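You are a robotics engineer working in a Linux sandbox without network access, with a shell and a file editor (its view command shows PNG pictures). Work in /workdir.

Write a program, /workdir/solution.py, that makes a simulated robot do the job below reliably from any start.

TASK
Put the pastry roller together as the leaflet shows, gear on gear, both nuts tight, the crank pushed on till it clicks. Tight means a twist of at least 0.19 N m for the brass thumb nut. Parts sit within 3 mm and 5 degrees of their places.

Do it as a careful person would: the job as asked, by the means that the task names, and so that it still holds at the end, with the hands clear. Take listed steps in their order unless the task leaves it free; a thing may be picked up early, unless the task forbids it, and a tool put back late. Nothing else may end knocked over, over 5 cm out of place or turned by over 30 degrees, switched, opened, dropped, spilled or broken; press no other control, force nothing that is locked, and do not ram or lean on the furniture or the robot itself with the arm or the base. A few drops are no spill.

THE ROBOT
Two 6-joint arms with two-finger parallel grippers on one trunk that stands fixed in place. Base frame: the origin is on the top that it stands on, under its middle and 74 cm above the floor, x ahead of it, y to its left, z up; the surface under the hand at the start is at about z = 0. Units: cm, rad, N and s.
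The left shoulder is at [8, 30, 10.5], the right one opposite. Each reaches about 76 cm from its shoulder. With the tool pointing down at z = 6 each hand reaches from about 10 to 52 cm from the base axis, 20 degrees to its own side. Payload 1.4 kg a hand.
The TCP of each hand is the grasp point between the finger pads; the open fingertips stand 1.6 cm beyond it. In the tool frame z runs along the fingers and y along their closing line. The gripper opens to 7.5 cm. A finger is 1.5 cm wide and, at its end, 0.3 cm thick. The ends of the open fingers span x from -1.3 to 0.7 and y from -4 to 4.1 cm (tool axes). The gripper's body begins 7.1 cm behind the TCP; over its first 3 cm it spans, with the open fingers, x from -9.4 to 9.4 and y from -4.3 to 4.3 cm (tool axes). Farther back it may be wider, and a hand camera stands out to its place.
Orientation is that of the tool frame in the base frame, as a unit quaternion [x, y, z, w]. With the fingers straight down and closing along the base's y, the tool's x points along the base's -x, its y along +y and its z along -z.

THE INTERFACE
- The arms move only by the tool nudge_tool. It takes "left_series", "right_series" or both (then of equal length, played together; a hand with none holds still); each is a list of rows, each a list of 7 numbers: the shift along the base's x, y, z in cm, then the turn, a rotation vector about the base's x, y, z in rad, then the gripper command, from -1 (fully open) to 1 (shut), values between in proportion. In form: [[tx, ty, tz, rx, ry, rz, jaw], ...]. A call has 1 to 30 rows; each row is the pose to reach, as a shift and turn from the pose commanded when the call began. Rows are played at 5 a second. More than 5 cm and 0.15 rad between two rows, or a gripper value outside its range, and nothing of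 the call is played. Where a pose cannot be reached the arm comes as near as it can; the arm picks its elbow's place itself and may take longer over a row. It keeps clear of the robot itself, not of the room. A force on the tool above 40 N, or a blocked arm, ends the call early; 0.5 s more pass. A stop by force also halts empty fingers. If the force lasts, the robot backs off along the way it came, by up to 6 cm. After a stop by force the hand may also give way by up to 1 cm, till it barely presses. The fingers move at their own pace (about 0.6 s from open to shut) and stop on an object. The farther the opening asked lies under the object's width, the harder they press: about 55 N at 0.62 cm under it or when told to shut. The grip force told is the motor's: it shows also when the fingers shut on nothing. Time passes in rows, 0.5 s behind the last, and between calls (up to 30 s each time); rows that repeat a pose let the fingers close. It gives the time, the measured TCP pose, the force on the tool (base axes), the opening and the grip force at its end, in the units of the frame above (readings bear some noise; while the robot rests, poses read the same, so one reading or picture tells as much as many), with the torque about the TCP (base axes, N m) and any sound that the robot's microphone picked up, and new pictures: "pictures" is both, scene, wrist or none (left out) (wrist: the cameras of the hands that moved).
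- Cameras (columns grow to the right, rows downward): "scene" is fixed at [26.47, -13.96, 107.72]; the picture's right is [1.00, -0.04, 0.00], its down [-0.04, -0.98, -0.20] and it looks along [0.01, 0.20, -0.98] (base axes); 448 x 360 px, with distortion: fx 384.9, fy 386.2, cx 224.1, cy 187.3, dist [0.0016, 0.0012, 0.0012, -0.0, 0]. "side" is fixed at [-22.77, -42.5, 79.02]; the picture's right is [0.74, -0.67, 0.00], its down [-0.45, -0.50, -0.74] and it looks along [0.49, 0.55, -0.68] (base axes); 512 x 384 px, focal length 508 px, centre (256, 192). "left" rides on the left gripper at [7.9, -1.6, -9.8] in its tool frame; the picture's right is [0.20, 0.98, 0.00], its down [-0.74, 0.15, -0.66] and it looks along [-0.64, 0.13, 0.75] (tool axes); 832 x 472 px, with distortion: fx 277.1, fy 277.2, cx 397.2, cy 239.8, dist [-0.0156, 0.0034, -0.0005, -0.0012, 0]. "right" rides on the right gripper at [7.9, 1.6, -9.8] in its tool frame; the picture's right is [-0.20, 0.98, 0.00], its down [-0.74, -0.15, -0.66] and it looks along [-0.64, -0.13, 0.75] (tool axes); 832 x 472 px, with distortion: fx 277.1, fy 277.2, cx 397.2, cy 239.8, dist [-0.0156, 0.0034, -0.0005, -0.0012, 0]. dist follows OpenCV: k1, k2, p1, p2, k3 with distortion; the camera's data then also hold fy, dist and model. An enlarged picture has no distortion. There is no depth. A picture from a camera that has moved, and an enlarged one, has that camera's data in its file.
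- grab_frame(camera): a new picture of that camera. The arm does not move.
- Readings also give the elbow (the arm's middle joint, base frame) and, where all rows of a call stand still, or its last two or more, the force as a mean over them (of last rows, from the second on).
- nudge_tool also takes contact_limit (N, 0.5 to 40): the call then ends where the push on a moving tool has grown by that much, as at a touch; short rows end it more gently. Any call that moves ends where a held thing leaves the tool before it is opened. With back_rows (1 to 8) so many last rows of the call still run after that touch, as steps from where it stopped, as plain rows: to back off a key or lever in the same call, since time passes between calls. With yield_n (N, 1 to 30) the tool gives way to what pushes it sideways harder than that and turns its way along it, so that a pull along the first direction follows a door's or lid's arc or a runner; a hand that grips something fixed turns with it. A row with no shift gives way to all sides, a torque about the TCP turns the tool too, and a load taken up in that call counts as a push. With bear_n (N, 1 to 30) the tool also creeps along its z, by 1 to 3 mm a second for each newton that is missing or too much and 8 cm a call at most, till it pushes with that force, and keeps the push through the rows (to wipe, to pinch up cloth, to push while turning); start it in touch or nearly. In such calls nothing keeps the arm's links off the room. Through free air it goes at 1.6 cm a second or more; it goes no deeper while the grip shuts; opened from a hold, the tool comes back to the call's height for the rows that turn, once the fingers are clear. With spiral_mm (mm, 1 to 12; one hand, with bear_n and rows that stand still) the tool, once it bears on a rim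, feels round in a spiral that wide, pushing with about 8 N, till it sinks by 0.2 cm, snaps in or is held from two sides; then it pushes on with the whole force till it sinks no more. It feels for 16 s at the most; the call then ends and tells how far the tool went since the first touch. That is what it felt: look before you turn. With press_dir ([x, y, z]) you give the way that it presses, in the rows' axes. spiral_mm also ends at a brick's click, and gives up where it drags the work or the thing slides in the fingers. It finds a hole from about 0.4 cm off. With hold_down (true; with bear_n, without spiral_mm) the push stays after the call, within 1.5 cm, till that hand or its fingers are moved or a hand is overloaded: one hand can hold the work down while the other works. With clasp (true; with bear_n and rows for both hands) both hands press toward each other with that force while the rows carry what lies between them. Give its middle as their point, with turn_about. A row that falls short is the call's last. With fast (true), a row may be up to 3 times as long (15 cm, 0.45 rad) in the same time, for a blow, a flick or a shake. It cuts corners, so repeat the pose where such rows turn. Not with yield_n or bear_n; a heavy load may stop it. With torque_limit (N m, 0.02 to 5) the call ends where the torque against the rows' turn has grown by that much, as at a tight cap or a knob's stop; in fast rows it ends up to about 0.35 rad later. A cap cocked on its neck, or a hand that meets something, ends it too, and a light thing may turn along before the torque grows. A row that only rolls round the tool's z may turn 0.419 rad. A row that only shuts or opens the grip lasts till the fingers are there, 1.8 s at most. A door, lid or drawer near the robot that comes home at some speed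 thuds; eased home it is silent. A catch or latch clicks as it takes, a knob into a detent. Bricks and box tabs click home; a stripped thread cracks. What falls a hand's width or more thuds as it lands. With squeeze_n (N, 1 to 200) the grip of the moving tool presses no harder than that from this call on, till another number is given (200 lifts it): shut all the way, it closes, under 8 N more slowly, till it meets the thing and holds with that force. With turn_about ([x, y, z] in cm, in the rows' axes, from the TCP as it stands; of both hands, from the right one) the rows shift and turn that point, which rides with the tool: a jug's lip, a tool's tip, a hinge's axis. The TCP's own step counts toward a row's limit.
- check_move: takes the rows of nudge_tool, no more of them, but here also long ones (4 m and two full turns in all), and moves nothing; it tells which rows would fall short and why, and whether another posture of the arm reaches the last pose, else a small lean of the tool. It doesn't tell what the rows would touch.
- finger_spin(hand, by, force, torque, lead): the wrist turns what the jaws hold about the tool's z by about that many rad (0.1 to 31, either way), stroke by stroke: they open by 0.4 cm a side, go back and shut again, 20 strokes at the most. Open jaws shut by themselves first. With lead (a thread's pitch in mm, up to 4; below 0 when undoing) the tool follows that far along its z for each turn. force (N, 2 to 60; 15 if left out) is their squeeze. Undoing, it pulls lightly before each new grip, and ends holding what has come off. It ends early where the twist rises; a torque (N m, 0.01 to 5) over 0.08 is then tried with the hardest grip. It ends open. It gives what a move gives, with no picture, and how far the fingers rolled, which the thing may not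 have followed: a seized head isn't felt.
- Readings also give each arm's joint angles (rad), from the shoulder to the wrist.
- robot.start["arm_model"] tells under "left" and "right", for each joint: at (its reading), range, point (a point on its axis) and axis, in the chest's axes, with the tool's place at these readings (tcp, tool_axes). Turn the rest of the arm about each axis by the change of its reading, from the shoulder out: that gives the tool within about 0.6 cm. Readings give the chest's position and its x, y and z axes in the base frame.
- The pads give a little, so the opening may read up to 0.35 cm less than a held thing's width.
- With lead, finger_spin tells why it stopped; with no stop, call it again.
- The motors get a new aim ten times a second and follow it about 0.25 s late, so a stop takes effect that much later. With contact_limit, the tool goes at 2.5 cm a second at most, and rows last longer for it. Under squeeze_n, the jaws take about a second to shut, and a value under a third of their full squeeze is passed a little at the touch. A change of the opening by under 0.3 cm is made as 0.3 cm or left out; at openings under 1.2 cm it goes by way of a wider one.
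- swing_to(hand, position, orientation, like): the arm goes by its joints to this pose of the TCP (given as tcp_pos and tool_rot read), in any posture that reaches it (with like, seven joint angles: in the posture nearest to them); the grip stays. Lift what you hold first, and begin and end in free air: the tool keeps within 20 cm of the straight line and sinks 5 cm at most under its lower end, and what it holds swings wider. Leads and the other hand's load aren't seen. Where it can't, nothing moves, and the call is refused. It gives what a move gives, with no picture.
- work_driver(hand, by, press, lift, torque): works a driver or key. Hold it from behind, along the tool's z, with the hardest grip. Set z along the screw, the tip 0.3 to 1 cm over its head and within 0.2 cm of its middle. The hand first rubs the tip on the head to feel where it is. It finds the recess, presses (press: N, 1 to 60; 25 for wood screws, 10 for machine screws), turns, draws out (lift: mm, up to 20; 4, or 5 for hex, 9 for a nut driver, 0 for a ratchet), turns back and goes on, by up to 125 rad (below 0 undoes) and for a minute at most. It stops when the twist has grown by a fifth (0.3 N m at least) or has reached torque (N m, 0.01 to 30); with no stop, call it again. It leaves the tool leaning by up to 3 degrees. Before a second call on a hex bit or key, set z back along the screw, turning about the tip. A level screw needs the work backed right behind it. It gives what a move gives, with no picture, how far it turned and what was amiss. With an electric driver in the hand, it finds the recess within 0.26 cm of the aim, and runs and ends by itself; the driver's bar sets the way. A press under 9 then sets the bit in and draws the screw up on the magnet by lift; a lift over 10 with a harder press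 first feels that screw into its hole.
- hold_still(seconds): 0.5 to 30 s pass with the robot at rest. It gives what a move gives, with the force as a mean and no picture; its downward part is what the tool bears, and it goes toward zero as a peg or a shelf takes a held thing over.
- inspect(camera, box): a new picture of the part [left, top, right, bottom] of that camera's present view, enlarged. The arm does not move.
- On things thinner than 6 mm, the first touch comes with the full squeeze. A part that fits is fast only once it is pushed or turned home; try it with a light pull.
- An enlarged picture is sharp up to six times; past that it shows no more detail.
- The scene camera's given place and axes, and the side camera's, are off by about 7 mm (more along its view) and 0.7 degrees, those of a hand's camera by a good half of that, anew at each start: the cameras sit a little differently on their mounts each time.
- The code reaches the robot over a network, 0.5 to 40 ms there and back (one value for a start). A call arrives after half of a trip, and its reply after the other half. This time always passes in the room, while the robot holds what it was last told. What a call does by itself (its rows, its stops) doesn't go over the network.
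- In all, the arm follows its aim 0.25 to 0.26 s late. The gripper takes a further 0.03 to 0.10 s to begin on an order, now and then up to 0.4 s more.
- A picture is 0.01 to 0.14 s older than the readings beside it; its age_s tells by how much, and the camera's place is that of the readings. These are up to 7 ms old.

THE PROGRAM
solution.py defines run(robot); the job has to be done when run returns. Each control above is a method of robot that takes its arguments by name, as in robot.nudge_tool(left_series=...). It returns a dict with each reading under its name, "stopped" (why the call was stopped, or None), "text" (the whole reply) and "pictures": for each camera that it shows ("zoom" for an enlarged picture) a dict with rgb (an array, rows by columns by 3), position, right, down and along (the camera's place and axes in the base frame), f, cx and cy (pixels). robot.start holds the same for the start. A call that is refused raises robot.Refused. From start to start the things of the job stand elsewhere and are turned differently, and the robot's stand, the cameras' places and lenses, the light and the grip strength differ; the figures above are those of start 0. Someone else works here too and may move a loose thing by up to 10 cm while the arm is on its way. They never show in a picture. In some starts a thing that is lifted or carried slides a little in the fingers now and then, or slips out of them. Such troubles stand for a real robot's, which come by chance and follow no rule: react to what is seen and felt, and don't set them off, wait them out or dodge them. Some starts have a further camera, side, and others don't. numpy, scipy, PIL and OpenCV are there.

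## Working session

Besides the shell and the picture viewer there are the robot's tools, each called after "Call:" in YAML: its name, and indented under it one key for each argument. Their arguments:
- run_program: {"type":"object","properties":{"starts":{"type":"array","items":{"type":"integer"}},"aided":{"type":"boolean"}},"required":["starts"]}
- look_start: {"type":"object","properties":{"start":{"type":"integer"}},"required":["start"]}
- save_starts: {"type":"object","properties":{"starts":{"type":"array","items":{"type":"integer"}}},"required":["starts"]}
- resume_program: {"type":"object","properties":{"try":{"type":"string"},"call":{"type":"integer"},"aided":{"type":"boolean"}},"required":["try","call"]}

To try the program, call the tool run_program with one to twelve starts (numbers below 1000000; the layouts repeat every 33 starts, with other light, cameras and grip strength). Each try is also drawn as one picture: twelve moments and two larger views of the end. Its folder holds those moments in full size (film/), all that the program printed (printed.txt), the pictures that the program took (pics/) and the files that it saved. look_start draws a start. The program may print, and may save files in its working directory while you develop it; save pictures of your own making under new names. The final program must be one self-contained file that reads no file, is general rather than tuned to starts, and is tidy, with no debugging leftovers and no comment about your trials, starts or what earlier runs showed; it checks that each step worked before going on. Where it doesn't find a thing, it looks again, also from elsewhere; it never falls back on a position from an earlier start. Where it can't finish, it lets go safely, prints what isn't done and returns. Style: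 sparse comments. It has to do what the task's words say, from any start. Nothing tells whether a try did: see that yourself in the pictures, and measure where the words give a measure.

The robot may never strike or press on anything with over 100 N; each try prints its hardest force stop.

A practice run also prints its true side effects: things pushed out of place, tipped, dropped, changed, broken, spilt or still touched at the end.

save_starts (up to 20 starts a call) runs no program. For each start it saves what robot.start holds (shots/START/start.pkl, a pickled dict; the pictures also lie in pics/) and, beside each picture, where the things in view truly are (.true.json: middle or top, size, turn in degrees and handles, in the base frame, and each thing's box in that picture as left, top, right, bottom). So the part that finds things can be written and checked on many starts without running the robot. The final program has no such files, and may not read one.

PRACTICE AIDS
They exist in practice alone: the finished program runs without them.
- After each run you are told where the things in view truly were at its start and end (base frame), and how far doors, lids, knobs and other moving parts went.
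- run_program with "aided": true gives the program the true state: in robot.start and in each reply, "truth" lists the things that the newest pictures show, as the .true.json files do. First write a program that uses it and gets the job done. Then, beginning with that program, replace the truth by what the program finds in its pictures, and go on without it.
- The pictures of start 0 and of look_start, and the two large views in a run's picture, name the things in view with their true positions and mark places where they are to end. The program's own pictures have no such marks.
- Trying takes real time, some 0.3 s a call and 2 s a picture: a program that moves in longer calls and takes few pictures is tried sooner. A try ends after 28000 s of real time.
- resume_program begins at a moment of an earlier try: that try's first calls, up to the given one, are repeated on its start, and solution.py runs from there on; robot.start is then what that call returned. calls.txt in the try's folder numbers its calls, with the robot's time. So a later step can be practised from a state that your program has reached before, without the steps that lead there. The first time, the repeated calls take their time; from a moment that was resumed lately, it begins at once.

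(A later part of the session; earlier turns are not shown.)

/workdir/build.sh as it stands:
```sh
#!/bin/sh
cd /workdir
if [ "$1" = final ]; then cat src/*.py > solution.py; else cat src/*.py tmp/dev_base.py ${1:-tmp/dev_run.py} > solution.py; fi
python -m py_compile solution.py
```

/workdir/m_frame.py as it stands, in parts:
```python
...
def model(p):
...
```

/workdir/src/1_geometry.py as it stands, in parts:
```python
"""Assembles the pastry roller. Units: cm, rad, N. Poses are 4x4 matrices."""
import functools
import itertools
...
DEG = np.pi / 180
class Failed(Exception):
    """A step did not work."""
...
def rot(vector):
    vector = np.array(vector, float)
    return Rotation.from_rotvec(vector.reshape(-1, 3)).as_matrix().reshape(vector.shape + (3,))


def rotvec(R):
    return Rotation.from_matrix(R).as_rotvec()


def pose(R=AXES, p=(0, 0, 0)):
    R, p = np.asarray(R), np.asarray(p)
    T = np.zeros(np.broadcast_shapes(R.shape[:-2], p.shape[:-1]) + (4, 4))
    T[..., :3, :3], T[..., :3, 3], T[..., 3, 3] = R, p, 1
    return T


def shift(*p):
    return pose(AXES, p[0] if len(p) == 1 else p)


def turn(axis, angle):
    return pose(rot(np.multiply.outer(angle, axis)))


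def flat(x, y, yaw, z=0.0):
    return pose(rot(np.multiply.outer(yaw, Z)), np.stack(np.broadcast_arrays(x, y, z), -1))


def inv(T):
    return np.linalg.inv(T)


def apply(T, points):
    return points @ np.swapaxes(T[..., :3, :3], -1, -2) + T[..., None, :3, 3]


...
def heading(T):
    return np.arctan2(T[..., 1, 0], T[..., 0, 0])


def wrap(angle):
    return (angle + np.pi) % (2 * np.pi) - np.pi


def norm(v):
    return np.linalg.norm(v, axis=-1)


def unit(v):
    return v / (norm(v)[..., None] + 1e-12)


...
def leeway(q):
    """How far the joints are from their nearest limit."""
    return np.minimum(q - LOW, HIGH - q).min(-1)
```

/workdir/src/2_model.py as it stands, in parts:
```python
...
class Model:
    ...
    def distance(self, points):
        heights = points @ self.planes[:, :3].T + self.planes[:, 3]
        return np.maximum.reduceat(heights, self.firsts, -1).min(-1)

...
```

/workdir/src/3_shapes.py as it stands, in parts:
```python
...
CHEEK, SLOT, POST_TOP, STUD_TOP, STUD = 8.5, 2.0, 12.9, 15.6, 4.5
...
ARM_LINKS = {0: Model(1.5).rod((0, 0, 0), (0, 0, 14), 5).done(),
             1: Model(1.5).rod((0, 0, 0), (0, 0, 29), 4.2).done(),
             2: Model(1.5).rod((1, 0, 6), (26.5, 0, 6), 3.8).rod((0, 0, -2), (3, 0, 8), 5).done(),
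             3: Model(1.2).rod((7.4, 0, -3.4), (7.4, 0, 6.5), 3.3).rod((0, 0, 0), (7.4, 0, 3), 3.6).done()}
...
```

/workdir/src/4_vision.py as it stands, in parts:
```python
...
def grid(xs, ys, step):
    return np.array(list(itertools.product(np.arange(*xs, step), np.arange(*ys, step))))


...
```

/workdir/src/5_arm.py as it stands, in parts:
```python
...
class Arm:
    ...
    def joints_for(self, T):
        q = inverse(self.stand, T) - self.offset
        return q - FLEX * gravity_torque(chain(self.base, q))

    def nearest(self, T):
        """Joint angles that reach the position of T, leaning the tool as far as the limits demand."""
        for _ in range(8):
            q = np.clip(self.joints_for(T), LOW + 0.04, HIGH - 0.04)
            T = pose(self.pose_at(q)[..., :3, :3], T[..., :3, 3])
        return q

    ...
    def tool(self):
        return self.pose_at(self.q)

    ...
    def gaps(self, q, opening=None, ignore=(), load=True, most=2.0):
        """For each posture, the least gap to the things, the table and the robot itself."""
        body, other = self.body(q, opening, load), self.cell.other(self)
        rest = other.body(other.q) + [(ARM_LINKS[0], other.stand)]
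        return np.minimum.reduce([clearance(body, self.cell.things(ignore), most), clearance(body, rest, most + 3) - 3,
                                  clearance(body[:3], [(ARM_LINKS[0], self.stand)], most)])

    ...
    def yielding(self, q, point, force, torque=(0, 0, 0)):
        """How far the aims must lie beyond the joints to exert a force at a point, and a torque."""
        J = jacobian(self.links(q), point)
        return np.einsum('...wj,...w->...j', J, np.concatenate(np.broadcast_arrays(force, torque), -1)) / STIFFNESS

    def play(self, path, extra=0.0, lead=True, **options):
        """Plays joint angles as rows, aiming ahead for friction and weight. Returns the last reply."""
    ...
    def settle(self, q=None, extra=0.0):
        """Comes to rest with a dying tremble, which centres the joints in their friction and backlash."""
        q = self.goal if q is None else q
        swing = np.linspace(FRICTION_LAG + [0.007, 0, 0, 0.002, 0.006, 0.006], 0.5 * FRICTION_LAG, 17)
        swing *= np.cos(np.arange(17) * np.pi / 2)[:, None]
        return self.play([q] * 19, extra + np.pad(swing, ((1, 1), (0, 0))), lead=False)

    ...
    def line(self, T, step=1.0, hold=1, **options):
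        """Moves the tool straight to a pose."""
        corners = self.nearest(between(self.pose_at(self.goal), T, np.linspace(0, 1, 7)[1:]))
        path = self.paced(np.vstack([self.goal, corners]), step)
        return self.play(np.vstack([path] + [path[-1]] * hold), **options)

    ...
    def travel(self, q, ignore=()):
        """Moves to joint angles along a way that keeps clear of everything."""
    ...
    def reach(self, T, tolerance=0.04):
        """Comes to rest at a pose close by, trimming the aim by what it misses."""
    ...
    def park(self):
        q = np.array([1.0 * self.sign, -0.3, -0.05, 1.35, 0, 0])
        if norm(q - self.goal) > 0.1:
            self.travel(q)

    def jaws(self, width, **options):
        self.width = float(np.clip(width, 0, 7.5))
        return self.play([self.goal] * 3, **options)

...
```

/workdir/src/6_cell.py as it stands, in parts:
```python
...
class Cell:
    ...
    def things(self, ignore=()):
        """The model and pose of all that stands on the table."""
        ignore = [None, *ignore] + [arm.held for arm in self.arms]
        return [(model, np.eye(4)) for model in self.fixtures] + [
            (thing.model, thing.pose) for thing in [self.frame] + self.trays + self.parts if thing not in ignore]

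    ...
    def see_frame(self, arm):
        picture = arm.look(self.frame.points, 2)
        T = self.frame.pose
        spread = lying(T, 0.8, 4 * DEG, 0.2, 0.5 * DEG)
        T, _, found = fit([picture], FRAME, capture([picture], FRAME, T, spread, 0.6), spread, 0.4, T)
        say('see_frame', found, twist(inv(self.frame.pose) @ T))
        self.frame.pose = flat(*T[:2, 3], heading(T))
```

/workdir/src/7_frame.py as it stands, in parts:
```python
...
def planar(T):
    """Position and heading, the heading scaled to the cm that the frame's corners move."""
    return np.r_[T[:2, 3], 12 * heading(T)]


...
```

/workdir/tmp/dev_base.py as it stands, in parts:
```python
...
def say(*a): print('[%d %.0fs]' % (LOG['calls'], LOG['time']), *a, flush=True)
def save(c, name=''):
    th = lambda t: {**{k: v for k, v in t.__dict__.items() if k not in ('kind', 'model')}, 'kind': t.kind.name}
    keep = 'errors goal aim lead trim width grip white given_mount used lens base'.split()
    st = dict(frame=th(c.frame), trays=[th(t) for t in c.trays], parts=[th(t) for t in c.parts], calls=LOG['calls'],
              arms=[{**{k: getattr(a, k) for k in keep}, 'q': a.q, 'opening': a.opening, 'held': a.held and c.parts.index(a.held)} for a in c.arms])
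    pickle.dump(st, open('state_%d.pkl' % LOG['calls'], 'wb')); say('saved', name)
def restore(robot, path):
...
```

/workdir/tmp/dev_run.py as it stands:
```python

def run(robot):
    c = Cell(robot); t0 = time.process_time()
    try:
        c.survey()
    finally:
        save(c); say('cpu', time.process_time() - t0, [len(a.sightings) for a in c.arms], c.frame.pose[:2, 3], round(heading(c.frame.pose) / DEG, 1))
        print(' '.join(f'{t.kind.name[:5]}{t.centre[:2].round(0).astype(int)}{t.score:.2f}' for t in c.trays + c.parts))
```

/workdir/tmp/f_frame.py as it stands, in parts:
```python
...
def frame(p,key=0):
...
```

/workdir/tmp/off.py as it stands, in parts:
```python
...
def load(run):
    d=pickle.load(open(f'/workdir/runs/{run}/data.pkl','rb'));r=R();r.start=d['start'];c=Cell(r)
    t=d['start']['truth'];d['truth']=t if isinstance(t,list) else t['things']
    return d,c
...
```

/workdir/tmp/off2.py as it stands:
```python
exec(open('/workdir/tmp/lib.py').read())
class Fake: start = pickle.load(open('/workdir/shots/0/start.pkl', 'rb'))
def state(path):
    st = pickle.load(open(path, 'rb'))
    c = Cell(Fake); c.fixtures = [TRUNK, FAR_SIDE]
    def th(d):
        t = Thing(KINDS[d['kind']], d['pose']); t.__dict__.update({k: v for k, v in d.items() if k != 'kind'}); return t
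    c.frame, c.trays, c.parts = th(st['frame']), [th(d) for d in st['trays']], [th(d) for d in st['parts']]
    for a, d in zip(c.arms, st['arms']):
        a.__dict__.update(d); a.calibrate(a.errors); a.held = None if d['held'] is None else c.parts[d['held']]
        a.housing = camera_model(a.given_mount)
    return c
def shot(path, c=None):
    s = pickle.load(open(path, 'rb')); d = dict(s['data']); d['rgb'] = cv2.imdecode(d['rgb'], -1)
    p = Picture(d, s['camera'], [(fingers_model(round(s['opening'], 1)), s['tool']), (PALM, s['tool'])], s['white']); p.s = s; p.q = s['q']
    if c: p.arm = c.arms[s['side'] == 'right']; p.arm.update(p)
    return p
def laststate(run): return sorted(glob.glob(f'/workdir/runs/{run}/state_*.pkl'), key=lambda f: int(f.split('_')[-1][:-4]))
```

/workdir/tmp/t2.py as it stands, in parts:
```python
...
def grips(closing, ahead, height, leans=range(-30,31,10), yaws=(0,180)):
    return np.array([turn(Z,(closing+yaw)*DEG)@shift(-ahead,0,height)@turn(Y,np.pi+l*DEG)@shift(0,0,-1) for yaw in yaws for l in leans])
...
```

Call:
resume_program:
  try: "013_start0"
  call: 89

```text
start 0: the program ran to its end; ended at 624 s after 164 calls; force stops 0; side effects: none; picture: runs/014_start0/film.png
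truly, at the start (base frame, cm): dough roller frame middle [37.4, 11.5, 7.8], turned -179.0 degrees; brass bearing middle [24.0, 43.4, 1.3], turned -90.0 degrees; brass bearing middle [30.8, 43.4, 1.3], turned -90.0 degrees; spacer block middle [24.0, 37.0, 2.3], turned -90.0 degrees; spacer block middle [30.8, 37.0, 2.3], turned -90.0 degrees; pressure block middle [24.0, 30.6, 1.1], turned -90.0 degrees; pressure block middle [30.8, 30.6, 1.1], turned -90.0 degrees; long-axle roller middle [30.3, -18.1, 2.3], turned 172.0 degrees; short-axle roller middle [23.5, -15.9, 2.3], turned 171.0 degrees; feed table middle [41.5, -14.1, 4.2], turned -98.0 degrees; cheek cap middle [41.5, 43.6, 1.0], turned -90.0 degrees; cheek cap middle [41.5, 37.8, 1.0], turned -90.0 degrees; crank middle [38.8, -26.9, 1.5], turned -8.0 degrees; brass thumb nut middle [38.0, 31.0, 1.2], turned -90.0 degrees; brass thumb nut middle [44.5, 31.0, 1.2], turned -90.0 degrees; grey tray middle [34.5, 37.0, 0.6], turned -90.0 degrees
truly, at the end (base frame, cm): dough roller frame middle [27.9, 10.5, 7.8], turned -173.0 degrees; brass bearing middle [24.0, 43.4, 1.3], turned -90.0 degrees; brass bearing middle [30.8, 43.4, 1.3], turned -90.0 degrees; spacer block middle [24.0, 37.0, 2.3], turned -90.0 degrees; spacer block middle [30.8, 37.0, 2.3], turned -90.0 degrees; pressure block middle [24.0, 30.6, 1.1], turned -90.0 degrees; pressure block middle [30.8, 30.6, 1.1], turned -90.0 degrees; long-axle roller middle [30.3, -18.1, 2.3], turned 172.0 degrees; short-axle roller middle [23.5, -15.9, 2.3], turned 171.0 degrees; feed table middle [41.5, -14.1, 4.2], turned -98.0 degrees; cheek cap middle [41.5, 43.6, 1.0], turned -90.0 degrees; cheek cap middle [41.5, 37.8, 1.0], turned -90.0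 degrees; crank middle [38.8, -26.9, 1.5], turned -8.0 degrees; brass thumb nut middle [38.0, 31.0, 1.2], turned -90.0 degrees; brass thumb nut middle [44.5, 31.0, 1.2], turned -90.0 degrees; yellow t-shirt middle [21.2, -50.0, 2.2], its own corners (two of the hem, then the upper outer ends) [[16.1, -52.3, 0.3], [21.6, -49.4, 0.2], [24.4, -56.2, 0.1], [16.8, -38.5, 0.2]], the middle of its top edge [25.7, -46.5, 0.2], 22% lying open
18 558s] drag 0 5 [ 25.96   9.96 -28.9 ] eff 11.7 share 0.07 [ 2.97 -1.16 -0.06] [20.9, -5.3, 1.9] 0.74
[219 560s] drag 0 5 [ 25.94   9.97 -28.94] eff 13.6 share 0.00 [ 2.97 -1.17 -0.09] [20.5, -3.8, 3.0] 0.74
[220 561s] drag 0 5 [ 25.91   9.96 -28.93] eff 15.7 share 0.01 [ 2.94 -1.19 -0.09] [23.4, -4.2, 4.7] 0.74
[221 563s] drag 0 5 [ 25.88   9.96 -28.93] eff 17.9 share 0.01 [ 2.91 -1.19 -0.12] [20.4, -2.7, 3.7] 0.74
[222 564s] drag 0 5 [ 25.86   9.95 -28.93] eff 20.0 share 0.01 [ 2.89 -1.2  -0.14] [21.4, -1.7, 6.1] 0.74
[223 566s] drag 0 5 [ 25.84   9.93 -28.91] eff 22.1 share 0.01 [ 2.86 -1.21 -0.17] [20.4, -0.6, 6.7] 0.74
[224 567s] drag 0 5 [ 25.85   9.9  -28.86] eff 24.2 share -0.00 [ 2.86 -1.2  -0.15] [21.7, -0.7, 7.6] 0.74
[225 569s] drag 0 5 [ 25.81   9.88 -28.86] eff 26.3 share 0.01 [ 2.82 -1.23 -0.23] [22.4, 0.1, 9.6] 0.74
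[226 570s] drag 0 5 [ 25.73   9.98 -28.91] eff 28.4 share 0.03 [ 2.75 -1.17 -0.33] [20.2, -0.9, 10.7] 0.74
[227 572s] drag 0 5 [ 25.69   9.94 -28.88] eff 30.4 share 0.01 [ 2.7  -1.19 -0.37] [20.7, 1.4, 11.3] 0.74
[228 573s] drag 0 5 [ 25.64   9.94 -28.88] eff 32.0 share 0.02 [ 2.65 -1.19 -0.42] [23.7, 0.3, 10.5] 0.74
[229 575s] drag 0 5 [ 25.65   9.94 -28.88] eff 32.0 share -0.00 [ 2.66 -1.19 -0.43] [21.6, 2.0, 11.0] 0.77
[230 576s] drag 0 5 [ 25.65   9.95 -28.88] eff 32.0 share 0.00 [ 2.66 -1.18 -0.42] [22.4, -0.1, 11.0] 0.77
[231 578s] drag 0 5 [ 25.68   9.92 -28.88] eff 32.0 share -0.01 [ 2.69 -1.22 -0.39] [19.7, 2.4, 9.9] 0.77
[232 580s] drag 0 5 [ 25.68   9.93 -28.88] eff 32.0 share 0.00 [ 2.69 -1.2  -0.34] [21.3, 1.5, 10.1] 0.77
[233 581s] drag 0 5 [ 25.65   9.93 -28.88] eff 32.0 share 0.01 [ 2.66 -1.21 -0.39] [21.2, 1.6, 9.5] 0.77
[239 593s] see_frame 0.05701188186692856 [-0.4   1.82 -0.01 -0.   -0.   -0.  ]
[239 593s] frame [ 25.65   9.93 -28.88] [ 27.16   8.85 -28.93] [ 21.   12.  -28.9]
[239 593s] frame grip left 6 6 [-8.7  2.   9.6] [-1.  0. -0.]
[242 600s] see_frame 0.08683780592804394 [-0.08 -0.22 -0.07 -0.   -0.   -0.18]
[245 608s]   ! nudge_tool stopped in row 5 (left hand): the force on the tool changed by as much as was asked; the commanded pose now lies on the row's line, as far along as the tool got []
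[245 608s] down [0. 0. 0.]
[247 611s] drag 0 6 [ 20.69  12.3  -29.47] eff 10.0 share 2.65 [-4.13  1.99 -1.42] [3.4, -2.2, 1.2] 0.0
[253 624s] see_frame 0.07506231707449415 [ 1.14  1.07 -0.07 -0.01 -0.    0.06]
[253 624s] frame [ 20.69  12.3  -29.47] [ 20.48  10.75 -28.75] [ 21.   12.  -28.9]
[253 624s] saved
```

```bash
cd /workdir && head -50 runs/014_start0/printed.txt | cut -c1-170
```

```text
[89 0s] frame grip left 15 15 [8.7 2.  9.6] [ 1. -0. -0.]
[92 293s] see_frame 0.5950068773961722 [ 0.01  0.   -0.06 -0.    0.   -0.  ]
[97 311s] down [-0.14 -0.01 -0.08]
[99 314s] drag 0 15 [ 37.32  12.31 -37.33] eff 10.0 share 0.29 [ 0.91  0.04 -0.02] [16.7, -8.7, 6.7] 6.78
[100 315s] drag 1 15 [ 36.98  12.37 -37.03] eff 11.4 share 0.17 [ 1.8   0.4  -0.04] [19.8, -3.9, 4.6] 6.85
[101 317s] drag 1 15 [ 36.92  12.44 -36.96] eff 13.1 share 0.04 [ 1.76  0.42 -0.07] [19.8, -0.5, 3.6] 6.85
[102 318s] drag 1 15 [ 36.82  12.51 -36.84] eff 15.1 share 0.07 [ 1.68  0.4  -0.09] [20.9, -1.0, 4.7] 6.85
[103 320s] drag 1 15 [ 36.75  12.53 -36.79] eff 17.1 share 0.04 [ 1.63  0.38 -0.1 ] [19.6, 0.7, 5.5] 6.85
[104 322s] drag 1 15 [ 36.57  12.6  -36.6 ] eff 19.1 share 0.13 [ 1.48  0.32 -0.13] [22.7, -0.1, 6.6] 6.85
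[105 323s] drag 2 15 [ 35.29  13.54 -34.74] eff 20.9 share 0.62 [ 1.81  0.48 -0.11] [23.7, 3.5, 7.3] 6.94
[106 324s] drag 3 15 [ 32.83  13.02 -34.17] eff 21.4 share 0.84 [ 0.52  0.06 -0.42] [25.4, 6.4, 0.7] 6.94
[107 326s] drag 5 15 [ 28.37  12.83 -31.85] eff 21.5 share 1.59 [-1.01 -0.61 -0.65] [21.0, 2.5, 0.5] 6.69
[108 328s] drag 8 15 [ 24.13  11.83 -30.  ] eff 19.6 share 1.93 [-1.39 -1.29 -0.56] [16.6, 3.7, -1.6] 6.27
[109 330s] drag 12 15 [ 20.15  11.4  -27.05] eff 16.9 share 1.42 [ 0.25 -1.39 -0.54] [14.6, -1.9, -1.8] 4.86
[110 332s] drag 14 15 [ 22.23  11.93 -29.4 ] eff 15.5 share 1.43 [ 0.99  0.17 -0.77] [-3.5, -2.0, -0.6] 4.74
[111 333s] drag 14 15 [ 20.65  11.85 -27.86] eff 14.1 share 1.54 [ 0.29 -0.6  -0.57] [10.9, -0.3, 0.4] 4.8
[112 335s] drag 14 15 [ 21.89  11.59 -29.24] eff 12.4 share 1.49 [ 0.74 -0.27 -0.7 ] [-5.8, 2.3, -1.4] 4.74
[113 336s] drag 14 15 [ 21.03  11.88 -28.28] eff 10.8 share 1.12 [ 0.42 -0.39 -0.63] [5.6, -2.8, -1.5] 4.77
[119 348s] see_frame 0.061887103629965336 [-0.11  2.44 -0.02  0.    0.   -0.17]
[119 348s] frame [ 21.03  11.88 -28.28] [ 22.84  10.24 -30.32] [ 21.   12.  -28.9]
[119 348s] frame grip left 3 3 [8.3 2.  9.6] [-1.  0. -0.]
[123 362s] see_frame 0.04968783448792524 [ 1.06  2.37  0.03 -0.   -0.    0.02]
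[128 380s] down [-0.06 -0.11  0.05]
[130 383s] drag 0 3 [ 16.68  17.85 -27.18] eff 10.0 share 3.44 [-3.48  5.55  0.12] [1.8, -4.9, 2.1] 0.0
[131 384s] drag 2 3 [ 22.38   9.32 -29.31] eff 4.0 share 1.40 [ 1.22 -2.65  0.26] [-1.4, 3.0, -3.3] 0.0
[132 386s] drag 2 3 [ 19.77  14.7  -28.37] eff 4.0 share 1.99 [-0.97  2.65  0.22] [2.2, -3.9, 0.6] 0.0
[133 387s] drag 2 3 [ 22.11   9.23 -29.28] eff 4.0 share 2.00 [ 0.94 -2.77 -0.  ] [1.1, 0.8, -1.9] 0.0
[134 389s] drag 2 3 [ 19.94  14.75 -28.45] eff 4.0 share 1.99 [-0.84  2.74  0.24] [0.3, -2.2, 1.1] 0.0
[135 390s] drag 2 3 [ 22.05   9.18 -29.3 ] eff 4.0 share 2.02 [ 0.86 -2.81 -0.07] [-0.1, 2.7, -2.6] 0.0
[136 392s] drag 2 3 [ 20.05  14.84 -28.49] eff 4.0 share 1.99 [-0.75  2.85  0.2 ] [0.5, 0.2, 0.3] 0.0
[137 393s] drag 2 3 [ 21.93   9.05 -29.27] eff 4.0 share 2.03 [ 0.76 -2.97  0.16] [0.1, 2.4, -1.9] 0.0
[138 395s] drag 2 3 [ 20.13  14.98 -28.47] eff 4.0 share 2.00 [-0.65  2.98  0.07] [-0.5, -1.7, -0.5] 0.0
[139 396s] drag 2 3 [ 21.93   9.19 -29.25] eff 4.0 share 1.95 [ 0.77 -2.83  0.11] [-0.4, 1.0, -2.3] 0.0
[140 398s] drag 2 3 [ 20.07  14.87 -28.47] eff 4.0 share 2.02 [-0.72  2.87  0.2 ] [1.1, -3.2, 1.7] 0.0
[141 399s] drag 2 3 [ 21.91   9.25 -29.25] eff 4.0 share 1.96 [ 0.74 -2.77  0.05] [-0.5, 2.8, -1.6] 0.0
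[142 401s] drag 2 3 [ 20.11  14.96 -28.42] eff 4.0 share 2.07 [-0.64  2.94  0.17] [0.2, -3.1, 2.6] 0.0
[143 402s] drag 2 3 [ 21.94   9.18 -29.24] eff 4.0 share 1.96 [ 0.78 -2.85  0.19] [-0.1, 3.3, -2.9] 0.0
[144 404s] drag 2 3 [ 20.04  14.87 -28.44] eff 4.0 share 2.02 [-0.73  2.85  0.32] [0.5, -3.0, 0.7] 0.0
[150 416s] see_frame 0.06853791364432721 [0.94 2.52 0.15 0.   0.   0.19]
[150 416s] frame [ 20.04  14.87 -28.44] [ 21.12  12.41 -26.13] [ 21.   12.  -28.9]
[150 416s] frame grip left 3 3 [-8.3  2.   9.6] [ 1. -0. -0.]
[154 429s] see_frame 0.05150343606171694 [ 0.42  2.08  0.1   0.   -0.    0.06]
[158 443s] down [ 0.03 -0.1   0.04]
[160 446s] drag 0 3 [ 19.9   12.48 -29.91] eff 10.0 share 1.35 [-0.8  -0.19  0.02] [-4.4, 3.6, -2.7] 0.0
[161 448s] drag 2 3 [ 26.12   9.45 -27.9 ] eff 8.8 share 4.20 [ 5.06 -2.07  0.87] [-1.0, 0.8, -0.8] 0.0
[162 449s] drag 2 3 [ 18.22  13.53 -29.31] eff 4.0 share 1.55 [-2.8   1.35  0.21] [2.0, 0.5, 1.1] 0.0
[163 451s] drag 2 3 [ 23.74  10.53 -28.48] eff 4.0 share 1.98 [ 2.77 -1.28  0.3 ] [1.1, 0.3, -0.1] 0.0
[164 452s] drag 2 3 [ 18.35  13.6  -29.42] eff 4.0 share 2.00 [-2.63  1.34  0.33] [-0.6, 0.1, -0.2] 0.0
[165 454s] drag 2 3 [ 23.67  10.55 -28.56] eff 4.0 share 1.97 [ 2.72 -1.33  0.4 ] [0.1, -0.9, -0.7] 0.0
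[166 456s] drag 2 3 [ 18.38  13.44 -29.34] eff 4.0 share 1.99 [-2.63  1.23  0.17] [-1.5, 2.4, -0.3] 0.0
```

View /workdir/runs/014_start0/film.png

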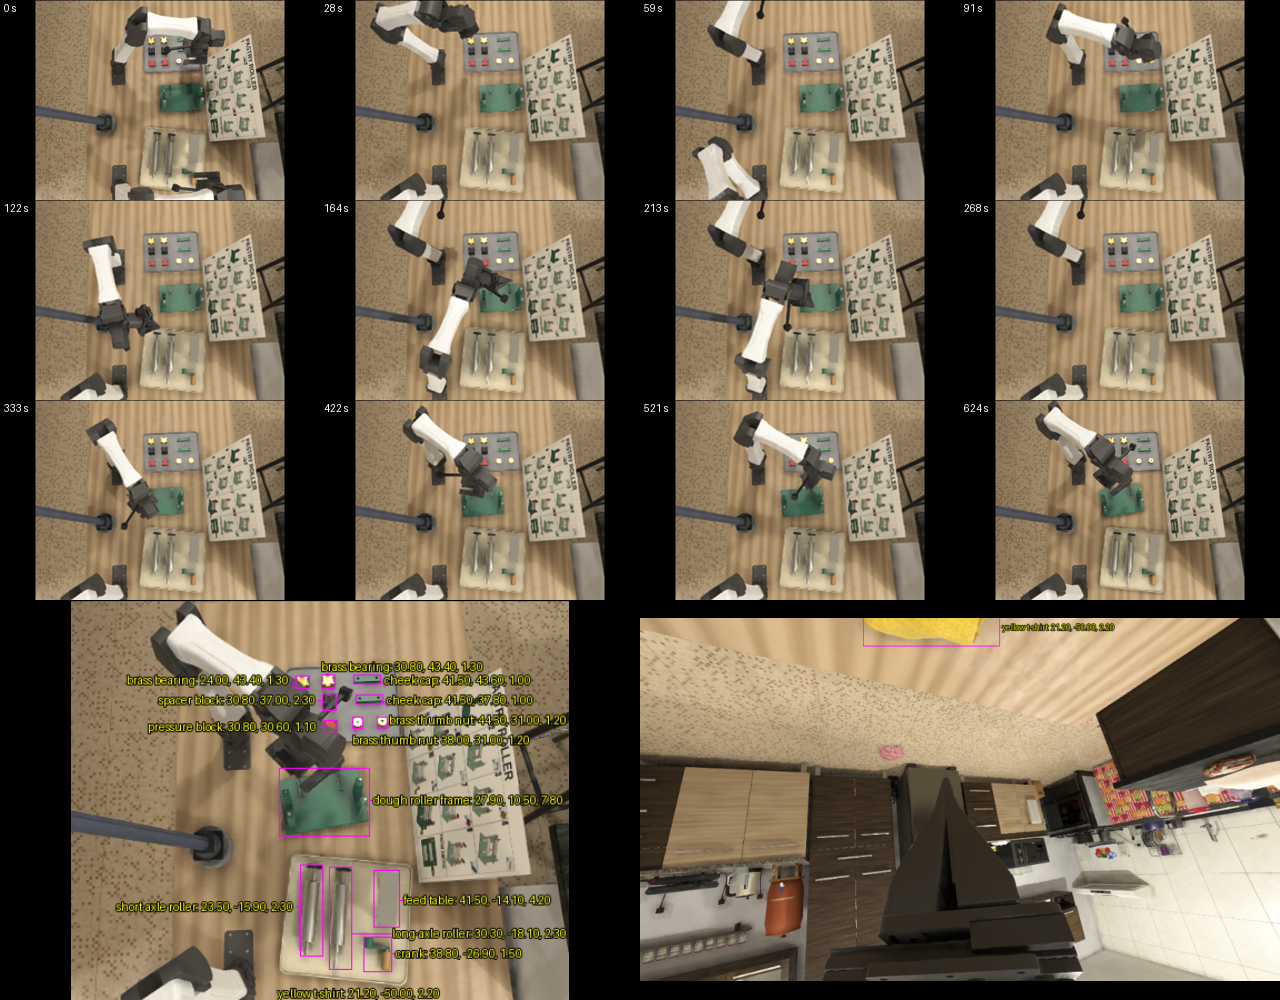

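```bash
cd /workdir && cat > tmp/x1.py <<'EOF'

def stroke(T, side, angle, way):
    P = shift(-10.5 * side, 0, 0)
    return T @ P @ turn(Z, angle) @ shift(way, 0, 0) @ inv(P)

def walk(cell, arm, legs):
    grip = inv(cell.frame.pose) @ arm.tool
    force, extra = np.array([0, 0, 5.0]), np.zeros(6)
    def step(T):
        nonlocal extra
        q = arm.nearest(T)
        before, extra = extra, arm.yielding(q, T[:3, 3], force)
        arm.play(np.linspace(arm.goal, q, 6)[1:], np.linspace(before, extra, 6)[1:], lead=False)
        say('walk', force, -arm.miss(), rotvec(T[:3, :3] @ arm.tool[:3, :3].T) / DEG, arm.reading['force'], arm.opening)
        return -arm.miss()
    for leg in legs:
        force[:2] = 0
        for i, T in enumerate(leg):
            for _ in range(4):
                miss = step(shift(0, 0, 0.8) @ T @ grip)
                force += [1.3, 1.3, 4] * miss
                if norm(miss) < (1.2 if i < len(leg) - 1 else 0.5) and miss[2] < 0.5:
                    break
    force[:] = 0
    step(shift(0, 0, grip[2, 3] - arm.tool[2, 3]) @ arm.tool)
    step(arm.tool)
    T = arm.tool @ inv(grip)
    cell.frame.pose = flat(*T[:2, 3], heading(T))

def run(robot):
    c = restore(robot, '/workdir/runs/013_start0/state_89.pkl'); arm = c.arms[0]
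    try:
        grip = shift(CHEEK, SLOT, 0) @ grips((180,), (0.2, 8.6), (0,))[0]
        arm.width = 7.5
        arm.travel(arm.nearest(shift(0, 0, 8.5) @ c.frame.pose @ grip))
        arm.settle()
        c.see_frame(arm)
        arm.reach(shift(0, 0, 5.3) @ c.frame.pose @ grip, 0.1)
        arm.line(c.frame.pose @ grip)
        arm.jaws(0)
        T = c.frame.pose; legs = [[T]]
        for a, w, n in ((0, 10, 4), (-15, 0, 3), (30, 0, 6), (0, -5, 2), (0, 5, 2)):
            legs.append([stroke(T, 1, a * DEG * k / n, w * k / n) for k in range(1, n + 1)]); T = legs[-1][-1]
        walk(c, arm, legs)
        arm.jaws(7.5)
        arm.line(shift(0, 0, 8.5) @ arm.tool)
        arm.settle()
        was = planar(c.frame.pose)
        c.see_frame(arm)
        say('frame', was, planar(c.frame.pose), planar(T))
    finally:
        save(c)
EOF
./build.sh tmp/x1.py
```

```text
(no output)
```

Call:
resume_program:
  try: "013_start0"
  call: 89

```text
start 0: the program ran to its end; ended at 374 s after 52 calls; force stops 0; side effects: none; picture: runs/015_start0/film.png
truly, at the start (base frame, cm): dough roller frame middle [37.4, 11.5, 7.8], turned -179.0 degrees; brass bearing middle [24.0, 43.4, 1.3], turned -90.0 degrees; brass bearing middle [30.8, 43.4, 1.3], turned -90.0 degrees; spacer block middle [24.0, 37.0, 2.3], turned -90.0 degrees; spacer block middle [30.8, 37.0, 2.3], turned -90.0 degrees; pressure block middle [24.0, 30.6, 1.1], turned -90.0 degrees; pressure block middle [30.8, 30.6, 1.1], turned -90.0 degrees; long-axle roller middle [30.3, -18.1, 2.3], turned 172.0 degrees; short-axle roller middle [23.5, -15.9, 2.3], turned 171.0 degrees; feed table middle [41.5, -14.1, 4.2], turned -98.0 degrees; cheek cap middle [41.5, 43.6, 1.0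], turned -90.0 degrees; cheek cap middle [41.5, 37.8, 1.0], turned -90.0 degrees; crank middle [38.8, -26.9, 1.5], turned -8.0 degrees; brass thumb nut middle [38.0, 31.0, 1.2], turned -90.0 degrees; brass thumb nut middle [44.5, 31.0, 1.2], turned -90.0 degrees; grey tray middle [34.5, 37.0, 0.6], turned -90.0 degrees
truly, at the end (base frame, cm): dough roller frame middle [28.9, 8.6, 7.8], turned -164.0 degrees; brass bearing middle [24.0, 43.4, 1.3], turned -90.0 degrees; brass bearing middle [30.8, 43.4, 1.3], turned -90.0 degrees; spacer block middle [24.0, 37.0, 2.3], turned -90.0 degrees; spacer block middle [30.8, 37.0, 2.3], turned -90.0 degrees; pressure block middle [24.0, 30.6, 1.1], turned -90.0 degrees; pressure block middle [30.8, 30.6, 1.1], turned -90.0 degrees; long-axle roller middle [30.3, -18.1, 2.3], turned 172.0 degrees; short-axle roller middle [23.5, -15.9, 2.3], turned 171.0 degrees; feed table middle [41.5, -14.1, 4.2], turned -98.0 degrees; cheek cap middle [41.5, 43.6, 1.0], turned -90.0 degrees; cheek cap middle [41.5, 37.8, 1.0], turned -90.0 degrees; crank middle [38.8, -26.9, 1.5], turned -8.0 degrees; brass thumb nut middle [38.0, 31.0, 1.2], turned -90.0 degrees; brass thumb nut middle [44.5, 31.0, 1.2], turned -90.0 degrees; yellow t-shirt middle [21.2, -50.0, 2.2], its own corners (two of the hem, then the upper outer ends) [[16.1, -52.3, 0.3], [21.6, -49.4, 0.2], [24.4, -56.2, 0.1], [16.8, -38.5, 0.2]], the middle of its top edge [25.7, -46.5, 0.2], 22% lying open
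24 -0.64 -0.1 ] [-0.09 -2.52  2.67] [-3.9, 3.2, -14.5] 6.78
[115 332s] walk [ 1.61 -0.84 12.3 ] [ 1.11 -0.44 -0.03] [ 0.06 -2.18  2.32] [-6.6, 3.0, -14.2] 6.78
[116 333s] walk [ 3.06 -1.4  12.19] [ 0.92 -0.16  0.29] [ 0.35 -1.78  1.1 ] [-3.5, 0.5, -16.2] 6.78
[117 335s] walk [ 4.26 -1.61 13.35] [ 0.77 -0.16  0.31] [ 0.46 -1.53  1.05] [-8.0, 6.3, -15.8] 6.78
[118 336s] walk [ 5.26 -1.81 14.6 ] [0.37 0.   0.31] [ 0.87 -1.05  0.41] [-7.9, 4.1, -17.4] 6.78
[119 338s] walk [ 5.75 -1.81 15.84] [0.03 0.01 0.26] [ 0.89 -0.47  0.11] [-6.8, 3.9, -18.2] 6.78
[120 339s] walk [ 5.78 -1.79 16.87] [-0.5   0.11  0.24] [ 0.94  0.33 -0.92] [-5.1, 4.0, -19.4] 6.78
[121 341s] walk [ 5.14 -1.65 17.85] [-0.44  0.14  0.23] [ 0.84  0.21 -0.8 ] [-4.0, 2.5, -19.3] 6.78
[122 342s] walk [ 4.56 -1.46 18.75] [-0.4   0.18  0.22] [ 0.85  0.21 -0.8 ] [-3.9, 4.9, -20.0] 6.78
[123 344s] walk [ 0.    0.   19.62] [ 1.71  0.28 -0.71] [ 1.29 -2.8   0.03] [-7.5, -1.3, -18.0] 6.78
[124 345s] walk [ 2.22  0.37 16.76] [ 1.53  0.32 -0.65] [ 1.35 -2.45  0.02] [-10.0, 2.2, -16.1] 6.78
[125 347s] walk [ 4.21  0.78 14.16] [ 1.46  0.32 -0.66] [ 1.33 -2.34  0.02] [-9.0, -1.4, -11.5] 6.78
[126 348s] walk [ 6.11  1.19 11.52] [ 1.41  0.33 -0.64] [ 1.31 -2.22  0.02] [-11.4, -2.3, -9.8] 6.78
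[127 350s] walk [7.94 1.61 8.95] [ 2.66  0.61 -0.52] [ 1.96 -5.24  0.73] [-17.9, -4.1, -10.0] 6.78
[128 352s] walk [11.4   2.4   6.87] [1.03 0.76 0.33] [ 1.41 -2.21 -1.15] [-16.4, -3.2, -9.6] 6.78
[129 353s] walk [12.73  3.39  8.19] [0.97 0.76 0.32] [ 1.39 -2.09 -1.26] [-14.1, -5.1, -10.7] 6.78
[130 354s] walk [13.99  4.38  9.46] [0.7 0.3 0.3] [ 0.97 -1.96  0.02] [-16.6, 0.5, -11.9] 6.78
[131 356s] walk [ 0.    0.   10.64] [-0.96 -0.31  0.18] [ 0.31 -0.16  0.72] [9.8, -0.8, -5.7] 6.78
[132 358s] walk [-1.25 -0.4  11.34] [-3.14 -0.8   0.17] [-1.21  4.77 -0.03] [17.1, 2.7, -6.1] 6.78
[133 359s] walk [-5.34 -1.44 12.03] [-2.87 -0.67  0.18] [-1.31  4.78 -0.14] [17.3, -0.4, -5.7] 6.78
[134 361s] walk [-9.07 -2.31 12.76] [-2.28 -0.53  0.18] [-1.33  4.33  0.09] [16.7, 2.6, -9.0] 6.78
[135 362s] walk [-12.03  -3.    13.47] [-0.62 -0.13  0.11] [-0.34  1.05  0.59] [11.2, 2.2, -17.9] 6.78
[136 364s] walk [0. 0. 0.] [-0.51  0.1  -0.47] [ 0.1   0.93 -0.48] [1.7, -6.6, 6.3] 6.78
[137 365s] walk [0. 0. 0.] [ 0.02  0.02 -0.01] [0. 0. 0.] [0.9, -0.9, 3.1] 6.78
[141 374s] see_frame 0.5750700978441827 [ 0.24 -0.09 -0.05 -0.    0.    0.  ]
[141 374s] frame [ 29.44   9.01 -34.34] [ 29.18   9.03 -34.32] [ 28.05   8.97 -34.32]
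[141 374s] saved
```

```bash
cd /workdir && head -22 runs/015_start0/printed.txt | cut -c1-170
```

```text
[92 293s] see_frame 0.5872594735001594 [ 0.04  0.02 -0.08  0.    0.   -0.  ]
[97 304s] walk [0. 0. 5.] [ 0.09 -0.09  0.71] [ 0.   -0.23  0.  ] [-3.6, 3.5, -10.2] 6.78
[98 306s] walk [ 0.11 -0.12  7.85] [ 0.08 -0.1   0.67] [ 0.12 -0.23 -0.11] [-1.2, 0.9, -14.1] 6.78
[99 307s] walk [ 0.21 -0.24 10.54] [ 0.08 -0.09  0.66] [ 0.12 -0.34 -0.11] [-5.6, 4.0, -17.0] 6.78
[100 309s] walk [ 0.31 -0.36 13.2 ] [ 0.11 -0.06  0.67] [ 0.12 -0.34 -0.11] [-4.2, 2.0, -18.9] 6.78
[101 310s] walk [ 0.    0.   15.87] [-2.28 -0.04  0.59] [0.32 3.02 0.06] [14.5, -2.2, -13.4] 6.78
[102 312s] walk [-2.97 -0.05 18.21] [-2.1   0.12  0.58] [ 0.12  2.92 -0.51] [9.0, 1.3, -20.2] 6.78
[103 313s] walk [-5.7   0.1  20.52] [-1.74  0.15  0.5 ] [ 0.13  2.48 -0.5 ] [12.4, -0.9, -19.0] 6.78
[104 315s] walk [-7.96  0.29 22.51] [-0.39  0.14  0.3 ] [ 0.2  -0.35 -0.34] [10.1, -1.6, -19.7] 6.78
[105 316s] walk [-8.47  0.47 23.69] [-0.35  0.16  0.29] [ 0.18 -0.57  0.12] [16.6, -5.4, -20.7] 6.78
[106 318s] walk [-8.93  0.68 24.87] [-0.03  0.08  0.17] [ 0.07 -1.36  0.59] [14.6, -8.1, -20.8] 6.78
[107 319s] walk [-8.97  0.79 25.55] [0.08 0.14 0.03] [-0.01 -1.44  0.59] [13.5, -2.9, -21.2] 6.78
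[108 321s] walk [ 0.    0.   25.65] [ 0.15  0.37 -0.36] [ 0.27 -0.98 -0.17] [5.8, -8.9, -18.5] 6.78
[109 322s] walk [ 0.19  0.49 24.22] [ 0.56  0.25 -0.52] [ 0.05 -1.45  0.24] [1.3, -6.1, -16.4] 6.78
[110 324s] walk [ 0.93  0.82 22.14] [ 0.93 -0.12 -0.68] [-0.16 -2.08  1.35] [0.0, -8.0, -13.0] 6.78
[111 326s] walk [ 2.13  0.66 19.42] [ 0.82 -0.07 -0.61] [-0.02 -1.87  1.34] [-5.7, -3.9, -13.7] 6.78
[112 327s] walk [ 3.19  0.57 16.98] [ 0.78 -0.08 -0.55] [ 0.04 -1.41  1.45] [-3.4, -5.8, -10.6] 6.78
[113 329s] walk [ 4.21  0.46 14.8 ] [ 0.75 -0.07 -0.53] [ 0.03 -1.41  1.45] [-7.9, -4.2, -10.9] 6.78
[114 330s] walk [ 0.    0.   12.69] [ 1.24 -0.64 -0.1 ] [-0.09 -2.52  2.67] [-3.9, 3.2, -14.5] 6.78
[115 332s] walk [ 1.61 -0.84 12.3 ] [ 1.11 -0.44 -0.03] [ 0.06 -2.18  2.32] [-6.6, 3.0, -14.2] 6.78
[116 333s] walk [ 3.06 -1.4  12.19] [ 0.92 -0.16  0.29] [ 0.35 -1.78  1.1 ] [-3.5, 0.5, -16.2] 6.78
[117 335s] walk [ 4.26 -1.61 13.35] [ 0.77 -0.16  0.31] [ 0.46 -1.53  1.05] [-8.0, 6.3, -15.8] 6.78
```

```bash
cd /workdir && sed -i 's/^import functools$/import functools\nimport heapq/' src/1_geometry.py && cat > src/7_frame.py <<'EOF'


# -------------------------------------------------------- moving the frame
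# Lifted a little by one cheek, the frame turns on its far edge or slides lengthwise, like a wheelbarrow.

RIM = np.array([p for p in itertools.product(np.linspace(-10.5, 10.5, 8), np.linspace(-7, 7, 6), [0])
                if abs(p[0]) > 10 or abs(p[1]) > 6])
STUDS = np.array([(-CHEEK, STUD, 0), (CHEEK, STUD, 0)])
MOVES = [(side, shift(-10.5 * side, 0, 0) @ flat(way, 0, angle * DEG) @ shift(10.5 * side, 0, 0))
         for side in (-1, 1) for way, angle in ((2, 0), (-2, 0), (0, 6), (0, -6))]
CHEEK_GRIPS = grips((0, 180), (0.2, 8.6), (-15, 0, 15))


def handy(cell, T, slack):
    """Whether the frame stands where one arm reaches well over both studs."""
    return any(np.abs(norm(apply(T, STUDS)[:, :2] - arm.stand[:2, 3]) - 23).max() < slack for arm in cell.arms)


def frame_route(cell):
    """The moves, as (number, pose after it), that bring the frame to a handy place."""
    spots = grid((-10, 80), (-90, 90), 0.5)
    spots = np.c_[spots, np.full(len(spots), 0.3)]
    room = np.min([model.distance(apply(inv(T), spots)) for model, T in cell.things([cell.frame])
                   + [(ARM_LINKS[0], arm.stand) for arm in cell.arms]], 0).reshape(180, 360)
    stands = np.array([arm.stand[:2, 3] for arm in cell.arms])

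    def gap(T):
        return room[tuple(np.round(2 * apply(T, RIM)[:, :2] + (20, 180)).astype(int).T)].min()

    least, tie = min(gap(cell.frame.pose) - 0.3, 1), itertools.count()
    queue, seen = [(0, next(tie), [(-9, cell.frame.pose)])], set()
    while queue:
        cost, _, route = heapq.heappop(queue)
        last, T = route[-1]
        key = last // 4, round(T[0, 3] / 1.5), round(T[1, 3] / 1.5), round(heading(T) / (6 * DEG))
        if key in seen:
            continue
        seen.add(key)
        if handy(cell, T, 2) and gap(T) > 1.5:
            return route[1:]
        for number, (side, move) in enumerate(MOVES):
            cheek = apply(np.array([T, T @ move]), np.array([(side * CHEEK, SLOT, 0)]))[..., :2]
            if np.all(np.abs(norm(cheek - stands) - 28) < 12, 0).any() and (free := gap(T @ move)) > least:
                price = 1 + 2 * (number != last) + 8 * (number // 4 != last // 4) + max(0, 2.5 - free) ** 2
                heapq.heappush(queue, (cost + price, next(tie), route + [(number, T @ move)]))
    raise Failed('there is no room to move the frame')


def walk_frame(cell, arm, route):
    """Follows a route with the frame in the hand, adding as much force as its friction turns out to need."""
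    grip, extra = inv(cell.frame.pose) @ arm.tool, np.zeros(6)
    height, width = arm.tool[2, 3], arm.opening

    def pull(T, force):
        nonlocal extra
        q = arm.nearest(T)
        before, extra = extra, arm.yielding(q, T[:3, 3], force)
        arm.play(np.linspace(arm.goal, q, 6)[1:], np.linspace(before, extra, 6)[1:], lead=False)
        say('walk', force, -arm.miss(), rotvec(T[:3, :3] @ arm.tool[:3, :3].T) / DEG, arm.reading['force'], arm.opening)
        return -arm.miss() * [1, 1, 0]

    pull(shift(0, 0, 0.6) @ arm.tool, 12 * Z)
    for (number, T), (previous, _) in zip(route, [(None, None)] + route):
        target = shift(0, 0, 0.6) @ T @ grip
        if number != previous:
            force = 12 * Z + (7 if number % 4 < 2 else 2) * unit((target - arm.tool)[:3, 3] * [1, 1, 0])
        for _ in range(6):
            miss = pull(target, force)
            force = force + 1.3 * miss
            if norm(miss) < 1 or abs(arm.opening - width) > 0.12:
                break
        if norm(miss) > 1.5 or abs(arm.opening - width) > 0.12:
            break
    for _ in range(2):
        pull(shift(0, 0, height - arm.tool[2, 3]) @ arm.tool, 0 * Z)
    yaw = wrap(heading(arm.tool[:, 1:]) - heading(grip[:, 1:]))
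    cell.frame.pose = flat(*(arm.tool[:3, 3] - rot(yaw * Z) @ grip[:3, 3])[:2], yaw)


def move_frame(cell):
    for _ in range(10):
        if handy(cell, cell.frame.pose, 4):
            return
        route = frame_route(cell)
        say('route', [n for n, _ in route], route[-1][1][:2, 3], heading(route[-1][1]) / DEG)
        side = MOVES[route[0][0]][0]
        route = list(itertools.takewhile(lambda step: MOVES[step[0]][0] == side, route))
        poses, choices = np.array([cell.frame.pose] + [T for _, T in route]), []
        for arm in cell.arms:
            arm.park()
        for arm, grip in itertools.product(cell.arms, shift(side * CHEEK, SLOT, 0) @ CHEEK_GRIPS):
            q = arm.joints_for(poses @ grip)
            count = np.argmin(np.r_[(leeway(q) > 0.1) & (arm.gaps(q, 7.5, [cell.frame]) > 1), False])
            if count > 1 and arm.gaps(q[:1], 7.5)[0] > 0.15:
                choices.append((count + np.minimum(leeway(q[:count]), 0.3).min() - 0.4 * norm(grip[:2, 2]),
                                count, arm, grip))
        if not choices:
            raise Failed('no hand can take hold of the frame')
        _, count, arm, grip = max(choices, key=lambda choice: choice[0])
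        say('frame grip', arm.side, count, len(route), grip[:3, 3], grip[:3, 0])
        arm.width = 7.5
        arm.travel(arm.nearest(shift(0, 0, 8.5) @ cell.frame.pose @ grip))
        arm.settle()
        cell.see_frame(arm)
        arm.reach(shift(0, 0, 5.3) @ cell.frame.pose @ grip, 0.1)
        arm.line(cell.frame.pose @ grip)
        say('down', arm.miss())
        if norm(arm.miss()) < 0.8:
            arm.jaws(0)
            walk_frame(cell, arm, route[:count - 1])
            arm.jaws(7.5)
        arm.line(shift(0, 0, 8.5) @ arm.tool)
        arm.settle()
        cell.see_frame(arm)
        say('frame', cell.frame.pose[:2, 3], heading(cell.frame.pose) / DEG)
    raise Failed('the frame could not be brought within reach')
EOF
cat > tmp/t4.py <<'EOF'
exec(open('/workdir/tmp/off2.py').read()); exec(open('/workdir/src/7_frame.py').read())
import json
c=state(laststate('013_start0')[-1]);c.parts=[]
for s in range(33):
    t=sum([json.load(open(f))['things'] for f in glob.glob(f'/workdir/shots/{s}/pics/*.true.json')],[])
    d={x['name']:x for x in t};P=lambda n,o=0:flat(*d[n]['centre'][:2],(d[n]['yaw']+o)*DEG)
    c.frame.pose=P('dough roller frame')
    try: c.trays[0].pose,c.trays[1].pose=P('cream tray',90),P('grey tray',90)
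    except KeyError as e: print(s,e); continue
    t0=time.time()
    try: r=frame_route(c)
    except Failed: print(s,'fail'); continue
    print(s,d['dough roller frame']['centre'][:2],d['dough roller frame']['yaw'],''.join(str(n) for n,_ in r),r and (r[-1][1][:2,3].round(),round(heading(r[-1][1])/DEG)),round(time.time()-t0,1))
EOF
OMP_NUM_THREADS=1 python tmp/t4.py
```

```text
0 'cream tray'
1 'cream tray'
2 'cream tray'
3 'cream tray'
4 'cream tray'
5 'cream tray'
6 'grey tray'
7 'grey tray'
8 'cream tray'
9 'cream tray'
10 'cream tray'
11 'cream tray'
12 'cream tray'
13 'cream tray'
14 [36.2, 9.4] -73.0 222112222222266666665 (array([23., 10.]), 35) 0.4
15 'cream tray'
16 'cream tray'
17 'cream tray'
18 'cream tray'
19 'cream tray'
20 'cream tray'
21 'cream tray'
22 'cream tray'
23 'cream tray'
24 'cream tray'
25 'cream tray'
26 'cream tray'
27 'grey tray'
28 'cream tray'
29 'cream tray'
30 'cream tray'
31 'cream tray'
32 'cream tray'
```

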